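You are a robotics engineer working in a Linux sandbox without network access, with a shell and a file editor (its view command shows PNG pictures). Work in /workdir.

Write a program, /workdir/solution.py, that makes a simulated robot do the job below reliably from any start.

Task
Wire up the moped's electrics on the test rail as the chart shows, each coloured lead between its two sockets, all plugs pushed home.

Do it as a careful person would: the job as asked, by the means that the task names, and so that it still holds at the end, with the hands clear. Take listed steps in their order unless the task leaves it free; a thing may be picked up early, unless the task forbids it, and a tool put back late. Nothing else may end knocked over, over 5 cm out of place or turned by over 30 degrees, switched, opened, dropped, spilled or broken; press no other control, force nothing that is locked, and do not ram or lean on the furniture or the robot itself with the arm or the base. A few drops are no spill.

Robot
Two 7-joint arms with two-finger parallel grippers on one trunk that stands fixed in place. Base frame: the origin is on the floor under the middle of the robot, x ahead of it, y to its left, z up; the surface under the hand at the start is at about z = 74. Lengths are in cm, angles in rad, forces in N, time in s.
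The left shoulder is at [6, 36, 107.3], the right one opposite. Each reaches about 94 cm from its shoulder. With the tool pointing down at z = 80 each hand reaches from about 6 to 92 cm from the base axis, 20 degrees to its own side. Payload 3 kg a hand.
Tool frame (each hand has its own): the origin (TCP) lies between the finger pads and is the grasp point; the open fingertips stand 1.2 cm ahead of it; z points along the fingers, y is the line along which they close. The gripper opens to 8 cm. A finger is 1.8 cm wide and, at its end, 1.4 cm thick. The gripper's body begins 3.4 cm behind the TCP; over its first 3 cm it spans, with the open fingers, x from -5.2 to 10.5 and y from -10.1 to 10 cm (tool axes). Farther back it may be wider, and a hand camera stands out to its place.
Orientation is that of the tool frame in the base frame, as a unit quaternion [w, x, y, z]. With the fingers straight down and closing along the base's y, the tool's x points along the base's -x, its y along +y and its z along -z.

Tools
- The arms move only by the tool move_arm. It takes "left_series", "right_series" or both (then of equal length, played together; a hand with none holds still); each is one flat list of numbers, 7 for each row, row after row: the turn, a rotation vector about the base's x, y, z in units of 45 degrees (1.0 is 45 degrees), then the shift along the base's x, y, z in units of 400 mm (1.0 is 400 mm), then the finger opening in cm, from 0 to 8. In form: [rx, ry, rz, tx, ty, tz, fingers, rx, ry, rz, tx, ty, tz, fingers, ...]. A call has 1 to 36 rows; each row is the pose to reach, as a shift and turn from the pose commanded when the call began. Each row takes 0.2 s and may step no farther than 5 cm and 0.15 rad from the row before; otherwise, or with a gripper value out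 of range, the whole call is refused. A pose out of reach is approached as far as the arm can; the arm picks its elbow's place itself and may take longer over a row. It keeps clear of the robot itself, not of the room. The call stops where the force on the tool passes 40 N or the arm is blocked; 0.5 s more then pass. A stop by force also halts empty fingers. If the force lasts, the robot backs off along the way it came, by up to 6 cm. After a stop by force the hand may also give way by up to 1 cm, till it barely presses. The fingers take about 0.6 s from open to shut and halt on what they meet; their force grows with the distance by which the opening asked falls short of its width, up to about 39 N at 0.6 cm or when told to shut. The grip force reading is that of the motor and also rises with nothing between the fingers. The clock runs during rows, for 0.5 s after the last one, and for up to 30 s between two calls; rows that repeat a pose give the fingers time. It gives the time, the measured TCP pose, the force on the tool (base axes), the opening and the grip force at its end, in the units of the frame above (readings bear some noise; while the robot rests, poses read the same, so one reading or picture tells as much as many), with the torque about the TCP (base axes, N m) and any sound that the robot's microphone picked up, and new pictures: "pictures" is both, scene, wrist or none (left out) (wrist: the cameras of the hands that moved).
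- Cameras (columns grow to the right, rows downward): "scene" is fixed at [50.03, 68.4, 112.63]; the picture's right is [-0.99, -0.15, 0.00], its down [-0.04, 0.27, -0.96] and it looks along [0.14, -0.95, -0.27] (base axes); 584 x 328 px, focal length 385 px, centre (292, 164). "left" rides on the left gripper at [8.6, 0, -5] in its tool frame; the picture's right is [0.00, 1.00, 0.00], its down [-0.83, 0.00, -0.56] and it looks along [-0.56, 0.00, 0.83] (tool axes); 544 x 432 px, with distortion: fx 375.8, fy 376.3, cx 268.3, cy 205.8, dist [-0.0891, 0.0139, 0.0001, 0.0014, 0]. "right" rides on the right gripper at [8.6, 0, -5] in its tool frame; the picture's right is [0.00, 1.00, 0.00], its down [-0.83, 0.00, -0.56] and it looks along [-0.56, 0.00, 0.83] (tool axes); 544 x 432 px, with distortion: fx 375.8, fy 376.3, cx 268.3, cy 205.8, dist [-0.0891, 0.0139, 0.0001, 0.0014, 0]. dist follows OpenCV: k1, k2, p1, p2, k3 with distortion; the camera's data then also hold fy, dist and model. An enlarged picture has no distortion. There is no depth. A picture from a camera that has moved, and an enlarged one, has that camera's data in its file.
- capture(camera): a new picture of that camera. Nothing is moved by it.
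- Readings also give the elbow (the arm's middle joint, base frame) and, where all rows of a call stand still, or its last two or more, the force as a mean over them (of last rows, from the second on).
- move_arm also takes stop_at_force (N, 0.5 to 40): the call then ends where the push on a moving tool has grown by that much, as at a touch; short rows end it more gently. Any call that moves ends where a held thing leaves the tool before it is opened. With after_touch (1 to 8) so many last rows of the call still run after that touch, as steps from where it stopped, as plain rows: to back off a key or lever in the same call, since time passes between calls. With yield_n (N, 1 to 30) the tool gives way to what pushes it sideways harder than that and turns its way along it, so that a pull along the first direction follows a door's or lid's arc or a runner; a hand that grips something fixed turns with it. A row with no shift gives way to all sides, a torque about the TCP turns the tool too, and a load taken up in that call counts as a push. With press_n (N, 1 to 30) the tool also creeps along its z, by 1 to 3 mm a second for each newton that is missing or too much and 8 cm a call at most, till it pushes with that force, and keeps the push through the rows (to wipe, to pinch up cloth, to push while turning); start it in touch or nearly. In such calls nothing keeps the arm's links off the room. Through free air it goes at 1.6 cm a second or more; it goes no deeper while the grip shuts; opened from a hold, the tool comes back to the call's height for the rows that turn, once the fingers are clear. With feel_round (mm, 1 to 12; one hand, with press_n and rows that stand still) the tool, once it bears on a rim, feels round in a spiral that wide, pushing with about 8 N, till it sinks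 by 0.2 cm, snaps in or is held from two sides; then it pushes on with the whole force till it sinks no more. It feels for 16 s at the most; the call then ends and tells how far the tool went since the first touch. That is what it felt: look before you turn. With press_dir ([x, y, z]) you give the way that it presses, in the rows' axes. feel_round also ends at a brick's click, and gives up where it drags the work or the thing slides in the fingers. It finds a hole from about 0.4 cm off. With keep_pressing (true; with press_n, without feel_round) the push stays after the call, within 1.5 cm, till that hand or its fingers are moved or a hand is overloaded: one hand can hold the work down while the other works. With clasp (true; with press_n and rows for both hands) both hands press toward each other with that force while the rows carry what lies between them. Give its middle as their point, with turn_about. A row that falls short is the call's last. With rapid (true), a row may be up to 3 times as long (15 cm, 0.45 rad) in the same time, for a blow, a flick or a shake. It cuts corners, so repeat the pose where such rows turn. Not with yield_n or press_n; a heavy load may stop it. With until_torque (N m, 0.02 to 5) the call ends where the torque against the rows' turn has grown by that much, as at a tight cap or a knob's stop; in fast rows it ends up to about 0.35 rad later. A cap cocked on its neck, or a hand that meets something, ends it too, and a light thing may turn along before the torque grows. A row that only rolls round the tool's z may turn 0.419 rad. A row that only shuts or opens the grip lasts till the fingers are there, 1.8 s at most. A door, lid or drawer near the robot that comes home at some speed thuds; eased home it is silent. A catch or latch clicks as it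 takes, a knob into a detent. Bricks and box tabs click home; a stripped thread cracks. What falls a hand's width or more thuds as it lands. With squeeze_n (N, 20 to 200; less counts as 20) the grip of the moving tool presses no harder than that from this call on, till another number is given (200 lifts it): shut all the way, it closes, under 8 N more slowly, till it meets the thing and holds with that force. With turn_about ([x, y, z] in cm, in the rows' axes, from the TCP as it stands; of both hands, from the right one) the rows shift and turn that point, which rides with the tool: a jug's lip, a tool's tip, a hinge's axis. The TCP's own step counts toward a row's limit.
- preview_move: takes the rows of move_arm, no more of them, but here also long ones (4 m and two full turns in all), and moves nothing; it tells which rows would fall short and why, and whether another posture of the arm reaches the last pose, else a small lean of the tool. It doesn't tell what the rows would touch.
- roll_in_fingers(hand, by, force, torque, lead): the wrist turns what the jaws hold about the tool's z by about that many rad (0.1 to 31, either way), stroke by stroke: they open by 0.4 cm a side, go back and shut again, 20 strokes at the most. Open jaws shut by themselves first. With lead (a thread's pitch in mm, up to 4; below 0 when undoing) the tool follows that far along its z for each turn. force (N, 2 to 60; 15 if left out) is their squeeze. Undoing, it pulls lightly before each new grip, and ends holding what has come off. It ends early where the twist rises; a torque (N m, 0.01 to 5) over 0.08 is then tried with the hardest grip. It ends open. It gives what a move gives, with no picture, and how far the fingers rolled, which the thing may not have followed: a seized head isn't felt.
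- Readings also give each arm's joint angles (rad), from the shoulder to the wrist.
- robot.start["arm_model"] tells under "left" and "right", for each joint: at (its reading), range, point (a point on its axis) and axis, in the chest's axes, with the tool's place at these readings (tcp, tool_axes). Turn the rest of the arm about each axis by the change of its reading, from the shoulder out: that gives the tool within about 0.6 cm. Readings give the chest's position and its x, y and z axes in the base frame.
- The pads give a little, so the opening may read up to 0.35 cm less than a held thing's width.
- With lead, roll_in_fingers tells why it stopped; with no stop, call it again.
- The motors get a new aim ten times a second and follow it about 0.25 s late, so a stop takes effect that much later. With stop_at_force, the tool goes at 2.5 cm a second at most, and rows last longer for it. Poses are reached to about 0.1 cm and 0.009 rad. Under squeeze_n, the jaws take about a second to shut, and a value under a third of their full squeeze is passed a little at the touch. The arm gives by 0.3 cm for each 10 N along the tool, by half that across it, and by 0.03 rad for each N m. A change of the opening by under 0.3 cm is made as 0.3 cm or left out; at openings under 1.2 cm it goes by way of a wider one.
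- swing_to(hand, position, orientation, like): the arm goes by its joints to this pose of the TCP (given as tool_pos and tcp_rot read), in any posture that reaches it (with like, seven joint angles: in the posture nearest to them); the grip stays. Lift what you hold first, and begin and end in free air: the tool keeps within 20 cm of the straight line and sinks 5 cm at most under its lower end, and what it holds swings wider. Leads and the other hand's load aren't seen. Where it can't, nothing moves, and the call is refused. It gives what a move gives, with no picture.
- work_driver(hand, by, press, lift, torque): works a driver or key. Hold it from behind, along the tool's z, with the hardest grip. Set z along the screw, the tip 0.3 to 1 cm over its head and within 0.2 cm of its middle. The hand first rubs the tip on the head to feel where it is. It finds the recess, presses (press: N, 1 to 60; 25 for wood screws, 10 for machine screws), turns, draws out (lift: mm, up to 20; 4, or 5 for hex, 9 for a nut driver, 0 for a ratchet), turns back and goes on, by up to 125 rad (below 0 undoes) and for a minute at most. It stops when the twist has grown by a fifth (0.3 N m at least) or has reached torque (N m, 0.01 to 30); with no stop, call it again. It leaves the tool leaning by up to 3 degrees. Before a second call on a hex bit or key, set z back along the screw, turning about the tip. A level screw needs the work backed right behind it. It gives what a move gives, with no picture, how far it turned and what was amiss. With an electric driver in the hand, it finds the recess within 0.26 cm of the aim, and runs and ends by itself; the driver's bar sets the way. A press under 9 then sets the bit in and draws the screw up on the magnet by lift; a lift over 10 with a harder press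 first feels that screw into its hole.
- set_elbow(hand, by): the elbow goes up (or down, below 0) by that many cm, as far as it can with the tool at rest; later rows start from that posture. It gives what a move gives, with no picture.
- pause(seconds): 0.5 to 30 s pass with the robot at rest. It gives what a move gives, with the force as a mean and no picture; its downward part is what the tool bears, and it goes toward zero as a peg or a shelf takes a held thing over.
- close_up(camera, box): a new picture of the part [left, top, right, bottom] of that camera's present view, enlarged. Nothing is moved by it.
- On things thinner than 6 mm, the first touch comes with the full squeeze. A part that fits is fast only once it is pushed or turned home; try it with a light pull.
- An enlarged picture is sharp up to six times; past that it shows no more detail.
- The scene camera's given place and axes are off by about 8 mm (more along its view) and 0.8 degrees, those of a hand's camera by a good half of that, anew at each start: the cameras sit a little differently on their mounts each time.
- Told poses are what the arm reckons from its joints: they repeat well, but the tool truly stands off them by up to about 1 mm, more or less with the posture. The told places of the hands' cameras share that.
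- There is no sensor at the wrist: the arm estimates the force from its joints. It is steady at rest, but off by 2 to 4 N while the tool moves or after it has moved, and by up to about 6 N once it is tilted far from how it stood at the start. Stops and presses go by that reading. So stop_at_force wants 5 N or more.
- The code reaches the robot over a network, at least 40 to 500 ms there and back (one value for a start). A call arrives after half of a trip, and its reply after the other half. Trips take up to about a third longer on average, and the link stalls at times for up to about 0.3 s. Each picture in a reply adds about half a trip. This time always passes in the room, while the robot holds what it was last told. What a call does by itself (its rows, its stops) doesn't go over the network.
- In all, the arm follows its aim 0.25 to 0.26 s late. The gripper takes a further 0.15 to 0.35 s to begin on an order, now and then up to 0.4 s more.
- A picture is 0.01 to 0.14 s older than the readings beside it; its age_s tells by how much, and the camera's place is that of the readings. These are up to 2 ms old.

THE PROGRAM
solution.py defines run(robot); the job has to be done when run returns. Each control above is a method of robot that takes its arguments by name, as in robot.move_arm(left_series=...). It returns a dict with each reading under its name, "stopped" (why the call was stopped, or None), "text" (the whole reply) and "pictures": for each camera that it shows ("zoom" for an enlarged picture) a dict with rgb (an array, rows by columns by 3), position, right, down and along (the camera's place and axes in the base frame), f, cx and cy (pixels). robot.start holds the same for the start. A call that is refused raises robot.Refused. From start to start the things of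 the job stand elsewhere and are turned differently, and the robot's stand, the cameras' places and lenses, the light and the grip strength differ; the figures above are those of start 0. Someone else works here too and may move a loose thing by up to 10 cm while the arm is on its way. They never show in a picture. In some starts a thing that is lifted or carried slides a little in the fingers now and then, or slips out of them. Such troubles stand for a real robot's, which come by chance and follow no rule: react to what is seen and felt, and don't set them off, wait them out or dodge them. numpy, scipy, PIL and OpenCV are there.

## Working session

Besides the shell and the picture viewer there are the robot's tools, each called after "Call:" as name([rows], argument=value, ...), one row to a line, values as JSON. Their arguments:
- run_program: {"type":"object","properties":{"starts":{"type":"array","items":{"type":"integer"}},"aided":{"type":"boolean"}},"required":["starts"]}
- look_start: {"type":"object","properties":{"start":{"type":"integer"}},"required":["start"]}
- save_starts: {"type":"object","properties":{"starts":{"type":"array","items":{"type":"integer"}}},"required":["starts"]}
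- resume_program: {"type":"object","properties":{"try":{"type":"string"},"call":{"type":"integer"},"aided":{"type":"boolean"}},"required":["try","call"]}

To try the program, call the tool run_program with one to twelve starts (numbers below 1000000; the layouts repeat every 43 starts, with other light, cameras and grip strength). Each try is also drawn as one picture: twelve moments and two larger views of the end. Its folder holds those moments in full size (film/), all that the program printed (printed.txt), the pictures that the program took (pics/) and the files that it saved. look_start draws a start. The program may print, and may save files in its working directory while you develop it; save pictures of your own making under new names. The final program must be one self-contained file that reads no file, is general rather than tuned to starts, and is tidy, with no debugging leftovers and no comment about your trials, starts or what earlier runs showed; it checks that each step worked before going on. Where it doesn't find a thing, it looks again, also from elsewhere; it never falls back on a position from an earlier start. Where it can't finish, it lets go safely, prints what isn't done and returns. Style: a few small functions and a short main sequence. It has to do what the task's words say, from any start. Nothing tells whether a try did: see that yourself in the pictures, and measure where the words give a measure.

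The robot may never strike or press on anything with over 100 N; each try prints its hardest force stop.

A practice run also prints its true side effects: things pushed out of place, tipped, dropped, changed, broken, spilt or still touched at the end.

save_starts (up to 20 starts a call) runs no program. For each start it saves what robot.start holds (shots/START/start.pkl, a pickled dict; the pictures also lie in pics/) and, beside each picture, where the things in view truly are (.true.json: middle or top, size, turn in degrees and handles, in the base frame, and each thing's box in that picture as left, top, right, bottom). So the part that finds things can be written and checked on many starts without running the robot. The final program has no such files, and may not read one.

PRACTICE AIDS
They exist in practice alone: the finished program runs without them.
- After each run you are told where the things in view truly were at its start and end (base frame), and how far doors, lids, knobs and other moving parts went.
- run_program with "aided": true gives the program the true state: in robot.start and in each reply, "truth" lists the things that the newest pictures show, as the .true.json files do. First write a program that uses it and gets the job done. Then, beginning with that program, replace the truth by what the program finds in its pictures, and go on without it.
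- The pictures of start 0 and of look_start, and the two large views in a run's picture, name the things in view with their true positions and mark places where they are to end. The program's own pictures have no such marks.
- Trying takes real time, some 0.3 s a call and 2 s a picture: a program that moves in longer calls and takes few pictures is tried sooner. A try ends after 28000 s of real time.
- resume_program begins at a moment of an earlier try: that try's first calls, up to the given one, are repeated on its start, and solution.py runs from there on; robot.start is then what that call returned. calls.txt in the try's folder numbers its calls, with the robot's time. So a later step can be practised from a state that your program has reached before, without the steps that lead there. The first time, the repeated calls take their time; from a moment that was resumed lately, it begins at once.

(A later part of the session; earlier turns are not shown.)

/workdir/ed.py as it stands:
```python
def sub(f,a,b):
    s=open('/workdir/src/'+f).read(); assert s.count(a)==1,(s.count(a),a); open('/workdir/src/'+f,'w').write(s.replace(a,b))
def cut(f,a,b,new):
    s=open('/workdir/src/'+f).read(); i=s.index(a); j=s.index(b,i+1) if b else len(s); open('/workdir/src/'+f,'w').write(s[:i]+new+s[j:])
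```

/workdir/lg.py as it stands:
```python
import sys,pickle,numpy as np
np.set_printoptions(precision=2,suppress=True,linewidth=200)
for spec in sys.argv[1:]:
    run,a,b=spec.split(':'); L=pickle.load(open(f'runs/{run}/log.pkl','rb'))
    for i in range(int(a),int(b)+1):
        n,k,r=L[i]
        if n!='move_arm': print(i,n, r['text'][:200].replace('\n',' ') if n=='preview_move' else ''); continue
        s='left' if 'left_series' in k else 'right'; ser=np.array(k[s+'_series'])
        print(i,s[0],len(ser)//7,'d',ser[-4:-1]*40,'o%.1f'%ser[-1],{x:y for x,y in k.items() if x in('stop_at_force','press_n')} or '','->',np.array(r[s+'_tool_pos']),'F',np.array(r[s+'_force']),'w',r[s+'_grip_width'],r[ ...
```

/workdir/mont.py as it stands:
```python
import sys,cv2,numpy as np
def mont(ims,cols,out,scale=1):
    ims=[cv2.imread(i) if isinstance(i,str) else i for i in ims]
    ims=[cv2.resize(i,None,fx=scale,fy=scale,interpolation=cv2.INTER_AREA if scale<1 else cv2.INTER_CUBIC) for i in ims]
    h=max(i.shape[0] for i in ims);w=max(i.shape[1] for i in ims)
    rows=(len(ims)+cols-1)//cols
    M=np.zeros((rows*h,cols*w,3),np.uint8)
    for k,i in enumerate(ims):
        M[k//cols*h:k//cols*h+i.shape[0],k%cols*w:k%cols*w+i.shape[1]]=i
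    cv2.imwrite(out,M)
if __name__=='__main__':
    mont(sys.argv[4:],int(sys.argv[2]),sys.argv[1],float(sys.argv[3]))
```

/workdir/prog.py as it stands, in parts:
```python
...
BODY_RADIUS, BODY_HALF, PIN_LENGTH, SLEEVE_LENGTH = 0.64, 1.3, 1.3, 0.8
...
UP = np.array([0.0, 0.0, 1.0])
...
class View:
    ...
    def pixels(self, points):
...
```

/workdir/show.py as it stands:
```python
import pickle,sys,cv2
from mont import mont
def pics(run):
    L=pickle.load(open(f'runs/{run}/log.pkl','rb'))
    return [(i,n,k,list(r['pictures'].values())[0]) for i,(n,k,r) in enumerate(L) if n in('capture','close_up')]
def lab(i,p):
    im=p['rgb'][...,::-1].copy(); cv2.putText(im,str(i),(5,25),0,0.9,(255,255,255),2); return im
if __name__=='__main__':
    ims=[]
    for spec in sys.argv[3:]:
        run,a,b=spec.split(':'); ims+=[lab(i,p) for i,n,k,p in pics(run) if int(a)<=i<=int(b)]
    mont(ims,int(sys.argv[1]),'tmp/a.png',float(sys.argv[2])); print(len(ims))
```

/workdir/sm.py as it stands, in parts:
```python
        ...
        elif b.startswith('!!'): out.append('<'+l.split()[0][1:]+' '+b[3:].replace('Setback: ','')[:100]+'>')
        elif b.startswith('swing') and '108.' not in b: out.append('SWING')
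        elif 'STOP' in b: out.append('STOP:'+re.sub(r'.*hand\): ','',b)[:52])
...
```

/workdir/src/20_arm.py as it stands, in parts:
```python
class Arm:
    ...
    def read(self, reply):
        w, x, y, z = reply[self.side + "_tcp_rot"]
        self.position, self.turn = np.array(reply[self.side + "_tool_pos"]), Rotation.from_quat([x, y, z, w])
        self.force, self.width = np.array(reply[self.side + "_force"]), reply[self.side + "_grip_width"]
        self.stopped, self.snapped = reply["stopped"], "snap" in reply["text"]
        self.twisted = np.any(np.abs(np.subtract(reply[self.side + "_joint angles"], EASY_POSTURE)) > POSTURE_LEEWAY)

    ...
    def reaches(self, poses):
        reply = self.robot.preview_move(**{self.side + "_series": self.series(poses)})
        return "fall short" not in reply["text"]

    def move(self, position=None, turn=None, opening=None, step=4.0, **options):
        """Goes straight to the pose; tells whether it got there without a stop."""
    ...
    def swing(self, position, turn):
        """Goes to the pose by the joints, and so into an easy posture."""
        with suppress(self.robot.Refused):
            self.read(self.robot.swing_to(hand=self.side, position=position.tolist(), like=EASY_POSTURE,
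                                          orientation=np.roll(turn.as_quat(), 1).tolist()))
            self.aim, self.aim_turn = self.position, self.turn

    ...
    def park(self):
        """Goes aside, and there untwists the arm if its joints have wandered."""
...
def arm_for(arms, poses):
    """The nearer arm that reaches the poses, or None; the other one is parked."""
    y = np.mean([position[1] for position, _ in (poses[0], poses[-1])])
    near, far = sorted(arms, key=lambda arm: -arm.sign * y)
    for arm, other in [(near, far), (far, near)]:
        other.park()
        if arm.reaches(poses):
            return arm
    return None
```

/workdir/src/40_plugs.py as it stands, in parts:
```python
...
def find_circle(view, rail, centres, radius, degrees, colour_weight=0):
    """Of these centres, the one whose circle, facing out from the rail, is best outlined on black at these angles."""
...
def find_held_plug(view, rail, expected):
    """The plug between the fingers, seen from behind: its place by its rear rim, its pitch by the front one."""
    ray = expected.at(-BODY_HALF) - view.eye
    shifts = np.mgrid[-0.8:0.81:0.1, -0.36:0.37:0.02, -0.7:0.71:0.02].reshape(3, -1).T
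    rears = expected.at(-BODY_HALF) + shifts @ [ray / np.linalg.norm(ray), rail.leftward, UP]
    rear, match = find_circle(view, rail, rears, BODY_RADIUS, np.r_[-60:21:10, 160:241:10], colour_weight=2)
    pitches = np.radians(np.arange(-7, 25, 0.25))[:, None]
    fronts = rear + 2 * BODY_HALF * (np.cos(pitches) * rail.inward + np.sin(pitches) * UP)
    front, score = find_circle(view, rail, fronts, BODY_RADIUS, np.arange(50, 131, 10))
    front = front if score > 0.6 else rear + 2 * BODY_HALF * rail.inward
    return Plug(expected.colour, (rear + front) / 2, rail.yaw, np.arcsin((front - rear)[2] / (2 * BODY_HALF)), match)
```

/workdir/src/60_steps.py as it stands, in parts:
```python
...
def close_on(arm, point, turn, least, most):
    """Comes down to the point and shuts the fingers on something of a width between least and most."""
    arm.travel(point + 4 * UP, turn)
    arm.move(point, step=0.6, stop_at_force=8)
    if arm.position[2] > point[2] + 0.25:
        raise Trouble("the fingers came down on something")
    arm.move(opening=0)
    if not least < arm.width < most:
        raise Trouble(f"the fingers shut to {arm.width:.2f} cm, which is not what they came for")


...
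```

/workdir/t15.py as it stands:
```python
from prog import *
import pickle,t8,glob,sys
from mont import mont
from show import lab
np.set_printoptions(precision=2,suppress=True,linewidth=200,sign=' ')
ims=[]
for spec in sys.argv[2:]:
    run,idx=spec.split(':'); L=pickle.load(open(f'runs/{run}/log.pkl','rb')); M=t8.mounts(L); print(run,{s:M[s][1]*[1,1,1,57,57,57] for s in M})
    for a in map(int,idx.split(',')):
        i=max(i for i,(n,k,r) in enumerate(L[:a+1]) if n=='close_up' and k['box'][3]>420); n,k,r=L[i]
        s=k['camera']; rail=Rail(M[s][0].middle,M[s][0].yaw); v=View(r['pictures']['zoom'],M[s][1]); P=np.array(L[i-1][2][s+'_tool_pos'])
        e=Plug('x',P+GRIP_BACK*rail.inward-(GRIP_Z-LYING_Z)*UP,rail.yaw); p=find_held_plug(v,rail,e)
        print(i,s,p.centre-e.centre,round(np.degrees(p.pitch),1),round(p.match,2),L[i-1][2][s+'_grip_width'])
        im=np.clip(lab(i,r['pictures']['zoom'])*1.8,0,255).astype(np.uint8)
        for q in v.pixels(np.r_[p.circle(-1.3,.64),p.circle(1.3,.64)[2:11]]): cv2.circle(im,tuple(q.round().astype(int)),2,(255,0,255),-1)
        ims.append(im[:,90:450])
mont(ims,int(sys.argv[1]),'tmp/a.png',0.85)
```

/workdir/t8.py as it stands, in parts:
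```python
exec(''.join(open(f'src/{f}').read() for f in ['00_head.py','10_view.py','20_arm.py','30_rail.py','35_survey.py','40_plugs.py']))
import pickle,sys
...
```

View /workdir/tmp/a.png

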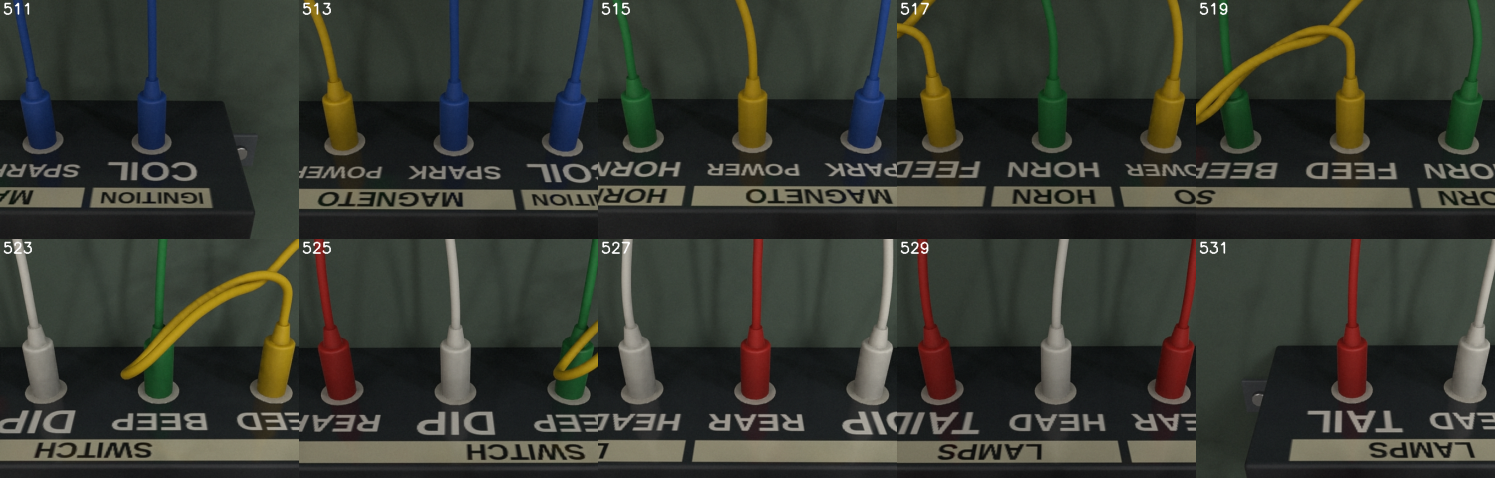

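```bash
cd /workdir && python3 lg.py 019_start3:207:219 019_start15:294:300 019_start2:99:105 019_start8:516:521 | cut -c1-170; J=1 python3 lg.py 019_start17:156:173 | cut -c1-210
```

```text
207 preview_move every row is in reach
208 l 11 d [ -1.66   3.03 -15.92] o2.4  -> [41.49 18.83 92.02] F [0.6 0.4 0.3] w 2.44 0.0   
209 l 3 d [ 0.03  0.   -9.81] o2.4  -> [41.56 18.78 82.22] F [-1.2 -0.1  0.5] w 2.44 0.1   
210 capture 
211 l 1 d [ 0.12  0.04 -3.01] o2.4  -> [41.71 18.86 79.18] F [-1.   0.4  1.1] w 2.44 0.0   
212 l 7 d [-0.01 -0.   -3.99] o2.4 {'stop_at_force': 8} -> [41.71 18.91 75.25] F [-0.7 -0.1  3.4] w 2.45 0.3   
213 l 1 d [0. 0. 0.] o0.0  -> [41.68 18.92 75.25] F [-0.2  0.   1. ] w 0.18 32.1 STOP  
214 l 2 d [-3.83  1.17  2.  ] o0.0 {'stop_at_force': 12} -> [37.84 20.08 77.24] F [ 1.1 -0.4 -0.4] w 0.18 31.6   
215 l 6 d [-6.83 -7.56  4.75] o0.0 {'stop_at_force': 12} -> [31.03 12.51 82.01] F [-0.5 -0.3  1.5] w 0.18 32.1   
216 l 7 d [ 0.   0.  -6.4] o0.0 {'stop_at_force': 8} -> [31.03 12.51 75.57] F [-1.  -0.6  1.9] w 0.18 32.5   
217 l 1 d [0. 0. 0.] o4.5  -> [31.02 12.52 75.58] F [-1.  -0.4  2.2] w 4.46 0.0   
218 l 5 d [ 0.   0.  16.4] o4.5 {'stop_at_force': 12} -> [31.04 12.55 92.03] F [-0.8 -0.3 -0.6] w 4.46 0.1   
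219 l 11 d [27.21  0.15 15.97] o2.4  -> [ 58.31  12.69 107.92] F [-1.3  1.6  0.8] w 2.36 0.0   
294 r 3 d [ -0.03  -0.01 -10.06] o2.5  -> [ 64.45 -27.    82.04] F [-1.9 -0.4  2.1] w 2.35 0.0   
295 capture 
296 r 1 d [ 2.13 -1.65 -2.53] o2.5  -> [ 66.6  -28.58  79.51] F [-0.4  1.1  2.5] w 2.35 0.0   
297 r 7 d [ 0.01 -0.01 -4.02] o2.5 {'stop_at_force': 8} -> [ 66.55 -28.58  75.49] F [0.6 0.2 2.8] w 2.35 0.1 STOP  
298 r 1 d [0. 0. 0.] o0.0  -> [ 66.54 -28.59  75.49] F [0.3 0.2 2.5] w 1.2 30.1   
299 r 4 d [0.   0.   6.51] o0.0 {'stop_at_force': 12} -> [ 66.54 -28.59  82.04] F [ 0.5 -1.3  1.3] w 1.2 30.4   
300 r 5 d [-4.02  5.31  0.  ] o0.0  -> [ 62.55 -23.31  82.07] F [-0.5 -0.4  1.9] w 1.2 30.2   
99 r 3 d [ 0.   -0.04 -9.84] o2.4  -> [ 46.57 -15.02  82.31] F [-0.7  0.7  0.3] w 2.38 0.1   
100 capture 
101 r 1 d [-0.03  0.   -3.04] o2.4  -> [ 46.46 -14.98  79.19] F [-0.6  0.7  0.7] w 2.38 0.0   
102 r 7 d [ 0.02  0.01 -4.  ] o2.4 {'stop_at_force': 8} -> [ 46.43 -14.97  75.22] F [-2.1  0.6  1.5] w 2.38 0.2 STOP  
103 r 1 d [0. 0. 0.] o0.0  -> [ 46.43 -14.97  75.22] F [-1.   1.  -0.4] w 0.16 40.8   
104 r 2 d [-3.9  0.9  2. ] o0.0 {'stop_at_force': 12} -> [ 42.56 -14.1   77.21] F [ 0.4  0.4 -0.3] w 0.16 40.9   
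105 r 9 d [-11.55  12.51   4.78] o0.0 {'stop_at_force': 12} -> [31.02 -1.56 82.05] F [ 0.  -0.2 -2.2] w 0.16 40.7   
516 r 2 d [ 0.9  -0.03  1.36] o0.0  -> [70.97 -8.01 78.87] F [ 0.6  0.5 -0.5] w 1.18 41.9   
517 r 7 d [ 1.82 -0.02 -0.01] o0.0 {'stop_at_force': 12} -> [72.3  -7.99 78.77] F [ 1.9  1.5 -0.1] w 1.18 42.4 STOP  
518 r 10 d [0. 0. 0.] o0.0 {'press_n': 28} -> [72.77 -7.99 78.79] F [0.4 0.  1.6] w 1.18 42.0 STOP snap 
519 r 1 d [0. 0. 0.] o2.4  -> [72.81 -7.99 78.69] F [-0.4  1.1  0. ] w 2.37 0.1   
520 r 2 d [-2.19  0.05  5.59] o2.4 {'stop_at_force': 14} -> [70.58 -7.93 84.3 ] F [0.4 2.3 0.4] w 2.37 0.2   
521 r 3 d [ 1.14 -0.07  3.67] o2.4  -> [71.79 -7.94 87.96] F [-0.1  1.   0.1] w 2.37 0.0   
156 r 1 d [-0.58  0.11 -0.13] o0.0  -> [73.07 -2.59 78.95] F [-11.7   4.9   1.5] w 1.15 42.4   [ 0.6  0.9 -0.2  1.6 -0.2  0.3  0.7]
157 r 1 d [0. 0. 0.] o2.4  -> [73.07 -2.59 78.95] F [-0.4  3.7 -0.1] w 2.45 0.0   [ 0.6  0.9 -0.2  1.6 -0.2  0.3  0.7]
158 r 2 d [-2.23  0.02  5.57] o2.4 {'stop_at_force': 14} -> [71.25 -2.79 84.66] F [ 2.8  3.4 -1.4] w 2.45 0.0   [ 0.7  0.7 -0.2  1.7 -0.2  0.4  0.7]
159 r 3 d [0.46 0.2  3.36] o2.4  -> [71.75 -2.57 88.  ] F [ 1.4  3.4 -2.9] w 2.45 0.0   [ 0.5  0.8 -0.   1.4  0.   1.   0.5]
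160 close_up 
161 r 8 d [-13.54 -14.85  19.96] o2.4  -> [ 58.2  -17.45 107.91] F [ 1.8  1.2 -1.1] w 2.45 0.1   [ 0.3  0.2 -0.   1.8  0.1  1.5  0.3]
162 capture 
163 r 4 d [-15.     0.02   0.02] o2.4  -> [ 43.32 -17.31 107.99] F [ 2.3  1.  -3. ] w 2.45 0.1   [ 0.4 -0.2  0.   2.3  0.1  1.4  0.4]
164 capture 
165 l 9 d [ 12.16 -33.39  -0.03] o2.4  -> [ 58.3   12.51 107.91] F [-0.7 -0.8 -1.6] w 2.39 0.0   [ 2.5 -0.6 -1.9  1.6 -0.4  1.6  0.7]
166 capture 
167 l 4 d [-15.03   0.04   0.02] o2.4  -> [ 43.21  12.63 108.03] F [-0.2 -0.2 -1.7] w 2.39 0.1   [ 1.8 -0.5 -1.2  2.2 -0.3  1.4  0.8]
168 capture 
169 r 8 d [  2.76 -28.63   0.02] o2.4  -> [ 45.99 -46.07 107.98] F [ 1.1  2.4 -0.8] w 2.45 0.0   [ 0.1 -0.4 -0.3  2.5 -0.2  1.1 -0.1]
170 preview_move every row is in reach
171 l 8 d [ 17.72  -8.05 -15.99] o2.4  -> [61.05  4.65 92.22] F [-0.5  0.9 -0.5] w 2.39 0.1   [ 2.9 -0.7 -2.1  1.9 -1.1  1.2  2.1]
172 l 3 d [ -0.12  -0.1  -10.28] o2.4  -> [60.96  4.79 92.18] F [ 0.8 -0.3 -1.3] w 2.39 0.0   [ 2.9 -0.7 -2.1  1.9 -1.1  1.2  2.1]
173 l 12 d [-14.96  41.21  15.82] o2.4  -> [ 45.97  45.96 107.97] F [ 1.1 -0.8 -1.5] w 2.39 0.1   [ 1.1 -1.1 -1.1  2.4 -0.9  1.5  0.5]
```

```bash
cd /workdir && grep -h find_held runs/019_start8/notes.txt | cut -d' ' -f1 | tr -d '[\n' | head -c0; grep -h find_held runs/019_start8/notes.txt | awk '{printf "%s ", $1}'; echo; python3 t15.py 5 019_start8:50,77,215,246,300,352,384 019_start13:285 019_start7:247 019_start17:385
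```

```text
[50 [80 [87 [94 [209 [216 [223 [257 [287 [317 [347 [354 [361 [393 [423 [456 [486 [516 
019_start8 {'left': array([ 0.05, -0.89,  1.27, -0.64,  0.39, -0.29]), 'right': array([ 0.29, -0.1 , -0.13, -0.84, -0.15,  0.06])}
49 left [ 0.1   0.04 -0.11] -2.0 0.94 1.15
49 left [ 0.1   0.04 -0.11] -2.0 0.94 1.15
215 left [ 0.2   0.02 -0.28] -1.7 0.97 1.18
222 left [ 0.2   0.04 -0.28] -2.0 0.97 1.18
286 right [-0.19  0.05  0.05] 0.0 0.99 1.18
346 left [ 0.1   0.08 -0.22] -3.0 1.0 1.18
360 left [ 0.1   0.06 -0.24] -2.3 1.0 1.18
019_start13 {'left': array([ 0.44,  0.71,  0.62,  0.43,  0.24,  0.54]), 'right': array([-0.18,  0.26, -0.28,  0.04, -0.48,  0.3 ])}
283 right [ 0.16  0.01 -0.36] 13.3 0.61 1.12
019_start7 {'left': array([ 0.05,  0.14, -0.89, -0.13, -0.28,  0.23]), 'right': array([ 0.34,  0.2 , -0.51,  0.35,  0.13, -0.42])}
245 left [-0.02  0.14 -0.19] 9.5 0.91 1.16
019_start17 {'left': array([ 0.38,  0.36,  0.03,  0.01, -0.25,  0.08]), 'right': array([-0.58,  0.36, -0.42, -0.05, -0.39, -0.03])}
373 right [-0.   -0.04 -0.31] 0.5 0.96 1.11
```

View /workdir/tmp/a.png

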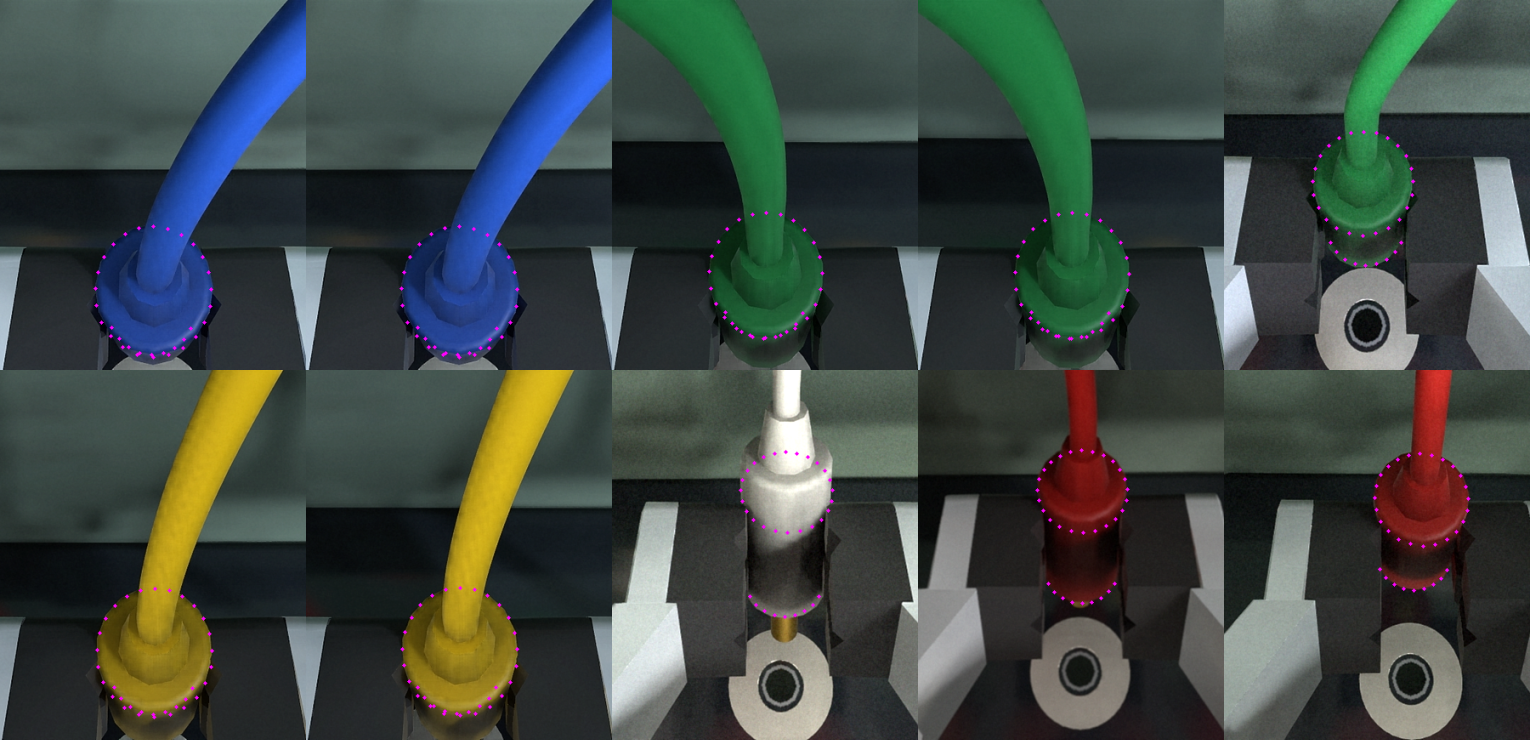

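```bash
cd /workdir && python3 lg.py 019_start8:207:213 019_start8:255:261 019_start13:277:282 019_start7:239:244| cut -c1-150
```

```text
207 l 4 d [-0.   -0.01 -4.56] o0.0  -> [70.19 12.81 77.43] F [-1.1 -1.6 -0.2] w 1.18 42.0   
208 close_up 
209 l 2 d [ 0.44 -0.03  1.7 ] o0.0  -> [70.59 12.78 79.08] F [-3.1 -0.5  1.3] w 1.18 41.8   
210 l 7 d [1.81 0.01 0.02] o0.0 {'stop_at_force': 12} -> [71.2  12.81 79.12] F [-2.7  0.8  0.6] w 1.18 41.7 STOP  
211 l 10 d [0. 0. 0.] o0.0 {'press_n': 28} -> [71.2  12.8  79.12] F [-27.2   1.    2.6] w 1.18 42.1   
212 l 1 d [-0.58 -0.08 -0.13] o0.0  -> [71.2 12.8 79.1] F [-13.3  -0.6   0.4] w 1.18 41.9   
213 l 2 d [-0.8   0.03  0.15] o0.0  -> [70.78 12.86 79.4 ] F [-0.4 -1.5  0.8] w 1.18 41.9   
255 l 4 d [ 0.01  0.01 -4.54] o0.0  -> [70.19 12.76 77.42] F [-1.1 -0.3 -0.4] w 1.18 41.4   
256 close_up 
257 l 2 d [ 0.77 -0.03  1.55] o0.0  -> [70.92 12.77 79.07] F [-0.8  0.1 -1.7] w 1.18 42.0   
258 l 7 d [ 1.81  0.01 -0.03] o0.0 {'stop_at_force': 12} -> [72.43 12.77 78.8 ] F [-9.5 -0.3 -2.3] w 1.18 42.1   
259 l 10 d [0. 0. 0.] o0.0 {'press_n': 28} -> [72.71 12.79 78.82] F [-27.8   2.8  -1.4] w 1.18 42.1  snap 
260 l 1 d [-0.58 -0.08 -0.13] o0.0  -> [72.7  12.78 78.81] F [-13.7   1.6  -2.6] w 1.18 41.8   
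261 l 1 d [0. 0. 0.] o2.4  -> [72.71 12.79 78.81] F [-0.7  0.2 -0.4] w 2.37 0.2   
277 r 1 d [0. 0. 0.] o0.0  -> [ 67.51 -25.4   75.54] F [-1.   1.   4.5] w 1.19 28.8   
278 r 4 d [0.   0.   6.55] o0.0 {'stop_at_force': 12} -> [ 67.46 -25.47  81.99] F [-0.5  0.1 -1.8] w 1.15 28.5   
279 r 5 d [-4.96  7.36  0.  ] o0.0  -> [ 62.51 -18.06  82.06] F [ 0.6 -0.6  0.2] w 1.12 29.1   
280 preview_move every row is in reach
281 r 4 d [ 7.61 -0.03 -0.02] o0.0  -> [ 70.1  -18.1   81.99] F [-0.8  0.2 -0.5] w 1.12 29.4   
282 r 4 d [ 0.01 -0.01 -4.52] o0.0  -> [ 70.16 -18.09  77.52] F [-0.6 -0.5 -0.2] w 1.12 28.7   
239 l 1 d [0. 0. 0.] o0.0  -> [63.5   9.36 75.48] F [-0.1  1.3  1.1] w 1.2 43.9   
240 l 4 d [0.   0.   6.55] o0.0 {'stop_at_force': 12} -> [63.53  9.39 82.  ] F [-1.   1.4 -3.1] w 1.16 43.9   
241 l 8 d [ -1.11 -12.34   0.  ] o0.0  -> [62.46 -2.88 82.02] F [-1.  -0.2 -1.1] w 1.16 43.6   
242 preview_move every row is in reach
243 l 4 d [ 7.58 -0.03 -0.01] o0.0  -> [69.99 -2.9  82.03] F [ 0.6 -0.1 -1.8] w 1.16 44.3   
244 l 4 d [ 0.01 -0.01 -4.63] o0.0  -> [69.98 -2.99 77.39] F [-1.  -0.4  1.3] w 1.16 43.8   
```

```bash
cd /workdir && python3 - <<'E'
from ed import *
sub('40_plugs.py','''    front, score = find_circle(view, rail, fronts,''','''    fronts = fronts[view.pixels(fronts + BODY_RADIUS * UP)[:, 1] > view.pixels(rear + BODY_RADIUS * UP)[1] + 7]
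    front, score = find_circle(view, rail, fronts,''')
sub('60_steps.py','''    arm.move(point, step=0.6, stop_at_force=8)
''','''    if arm.move(point + 0.4 * UP, step=0.6, stop_at_force=8):
        arm.move(point, step=0.1, stop_at_force=8)
''')
sub('20_arm.py','''        other.park()
        if arm.reaches(poses):''','''        other.park()
        if arm.twisted:
            arm.swing(arm.aim, arm.aim_turn)
        if arm.reaches(poses):''')
s=open('sm.py').read().replace("'108.' not in b","'108.' not in b and '107.' not in b")
open('sm.py','w').write(s)
E
./build.sh; python3 t15.py 5 019_start8:50,80,215,222,257,317,346,360,393 015_start8:206,262,708 | cut -c1-80
```

```text
019_start8 {'left': array([ 0.05, -0.89,  1.27, -0.64,  0.39, -0.29]), 'right': 
49 left [ 0.1   0.04 -0.07] 0.0 0.94 1.15
79 left [-0.2   0.04 -0.08] 0.0 0.99 1.18
215 left [ 0.2   0.02 -0.24] -0.3 0.97 1.18
222 left [ 0.2   0.04 -0.24] 0.0 0.97 1.18
256 left [-0.    0.04 -0.08] 0.0 0.87 1.18
316 left [-0.1   0.04  0.01] 0.0 0.99 1.15
346 left [ 0.1   0.08 -0.15] 0.0 1.0 1.18
360 left [ 0.1   0.06 -0.19] 0.0 1.0 1.18
392 left [-0.3   0.06 -0.05] 0.0 0.9 1.18
015_start8 {'left': array([ 0.09, -0.96,  1.33, -0.52,  0.45, -0.25]), 'right': 
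206 left [ 0.5   0.09 -0.35] 2.3 0.98 1.13
262 left [ 0.8   0.07 -0.31] 0.0 0.86 1.15
708 left [ 0.4   0.09 -0.18] 0.0 1.0 1.15
```

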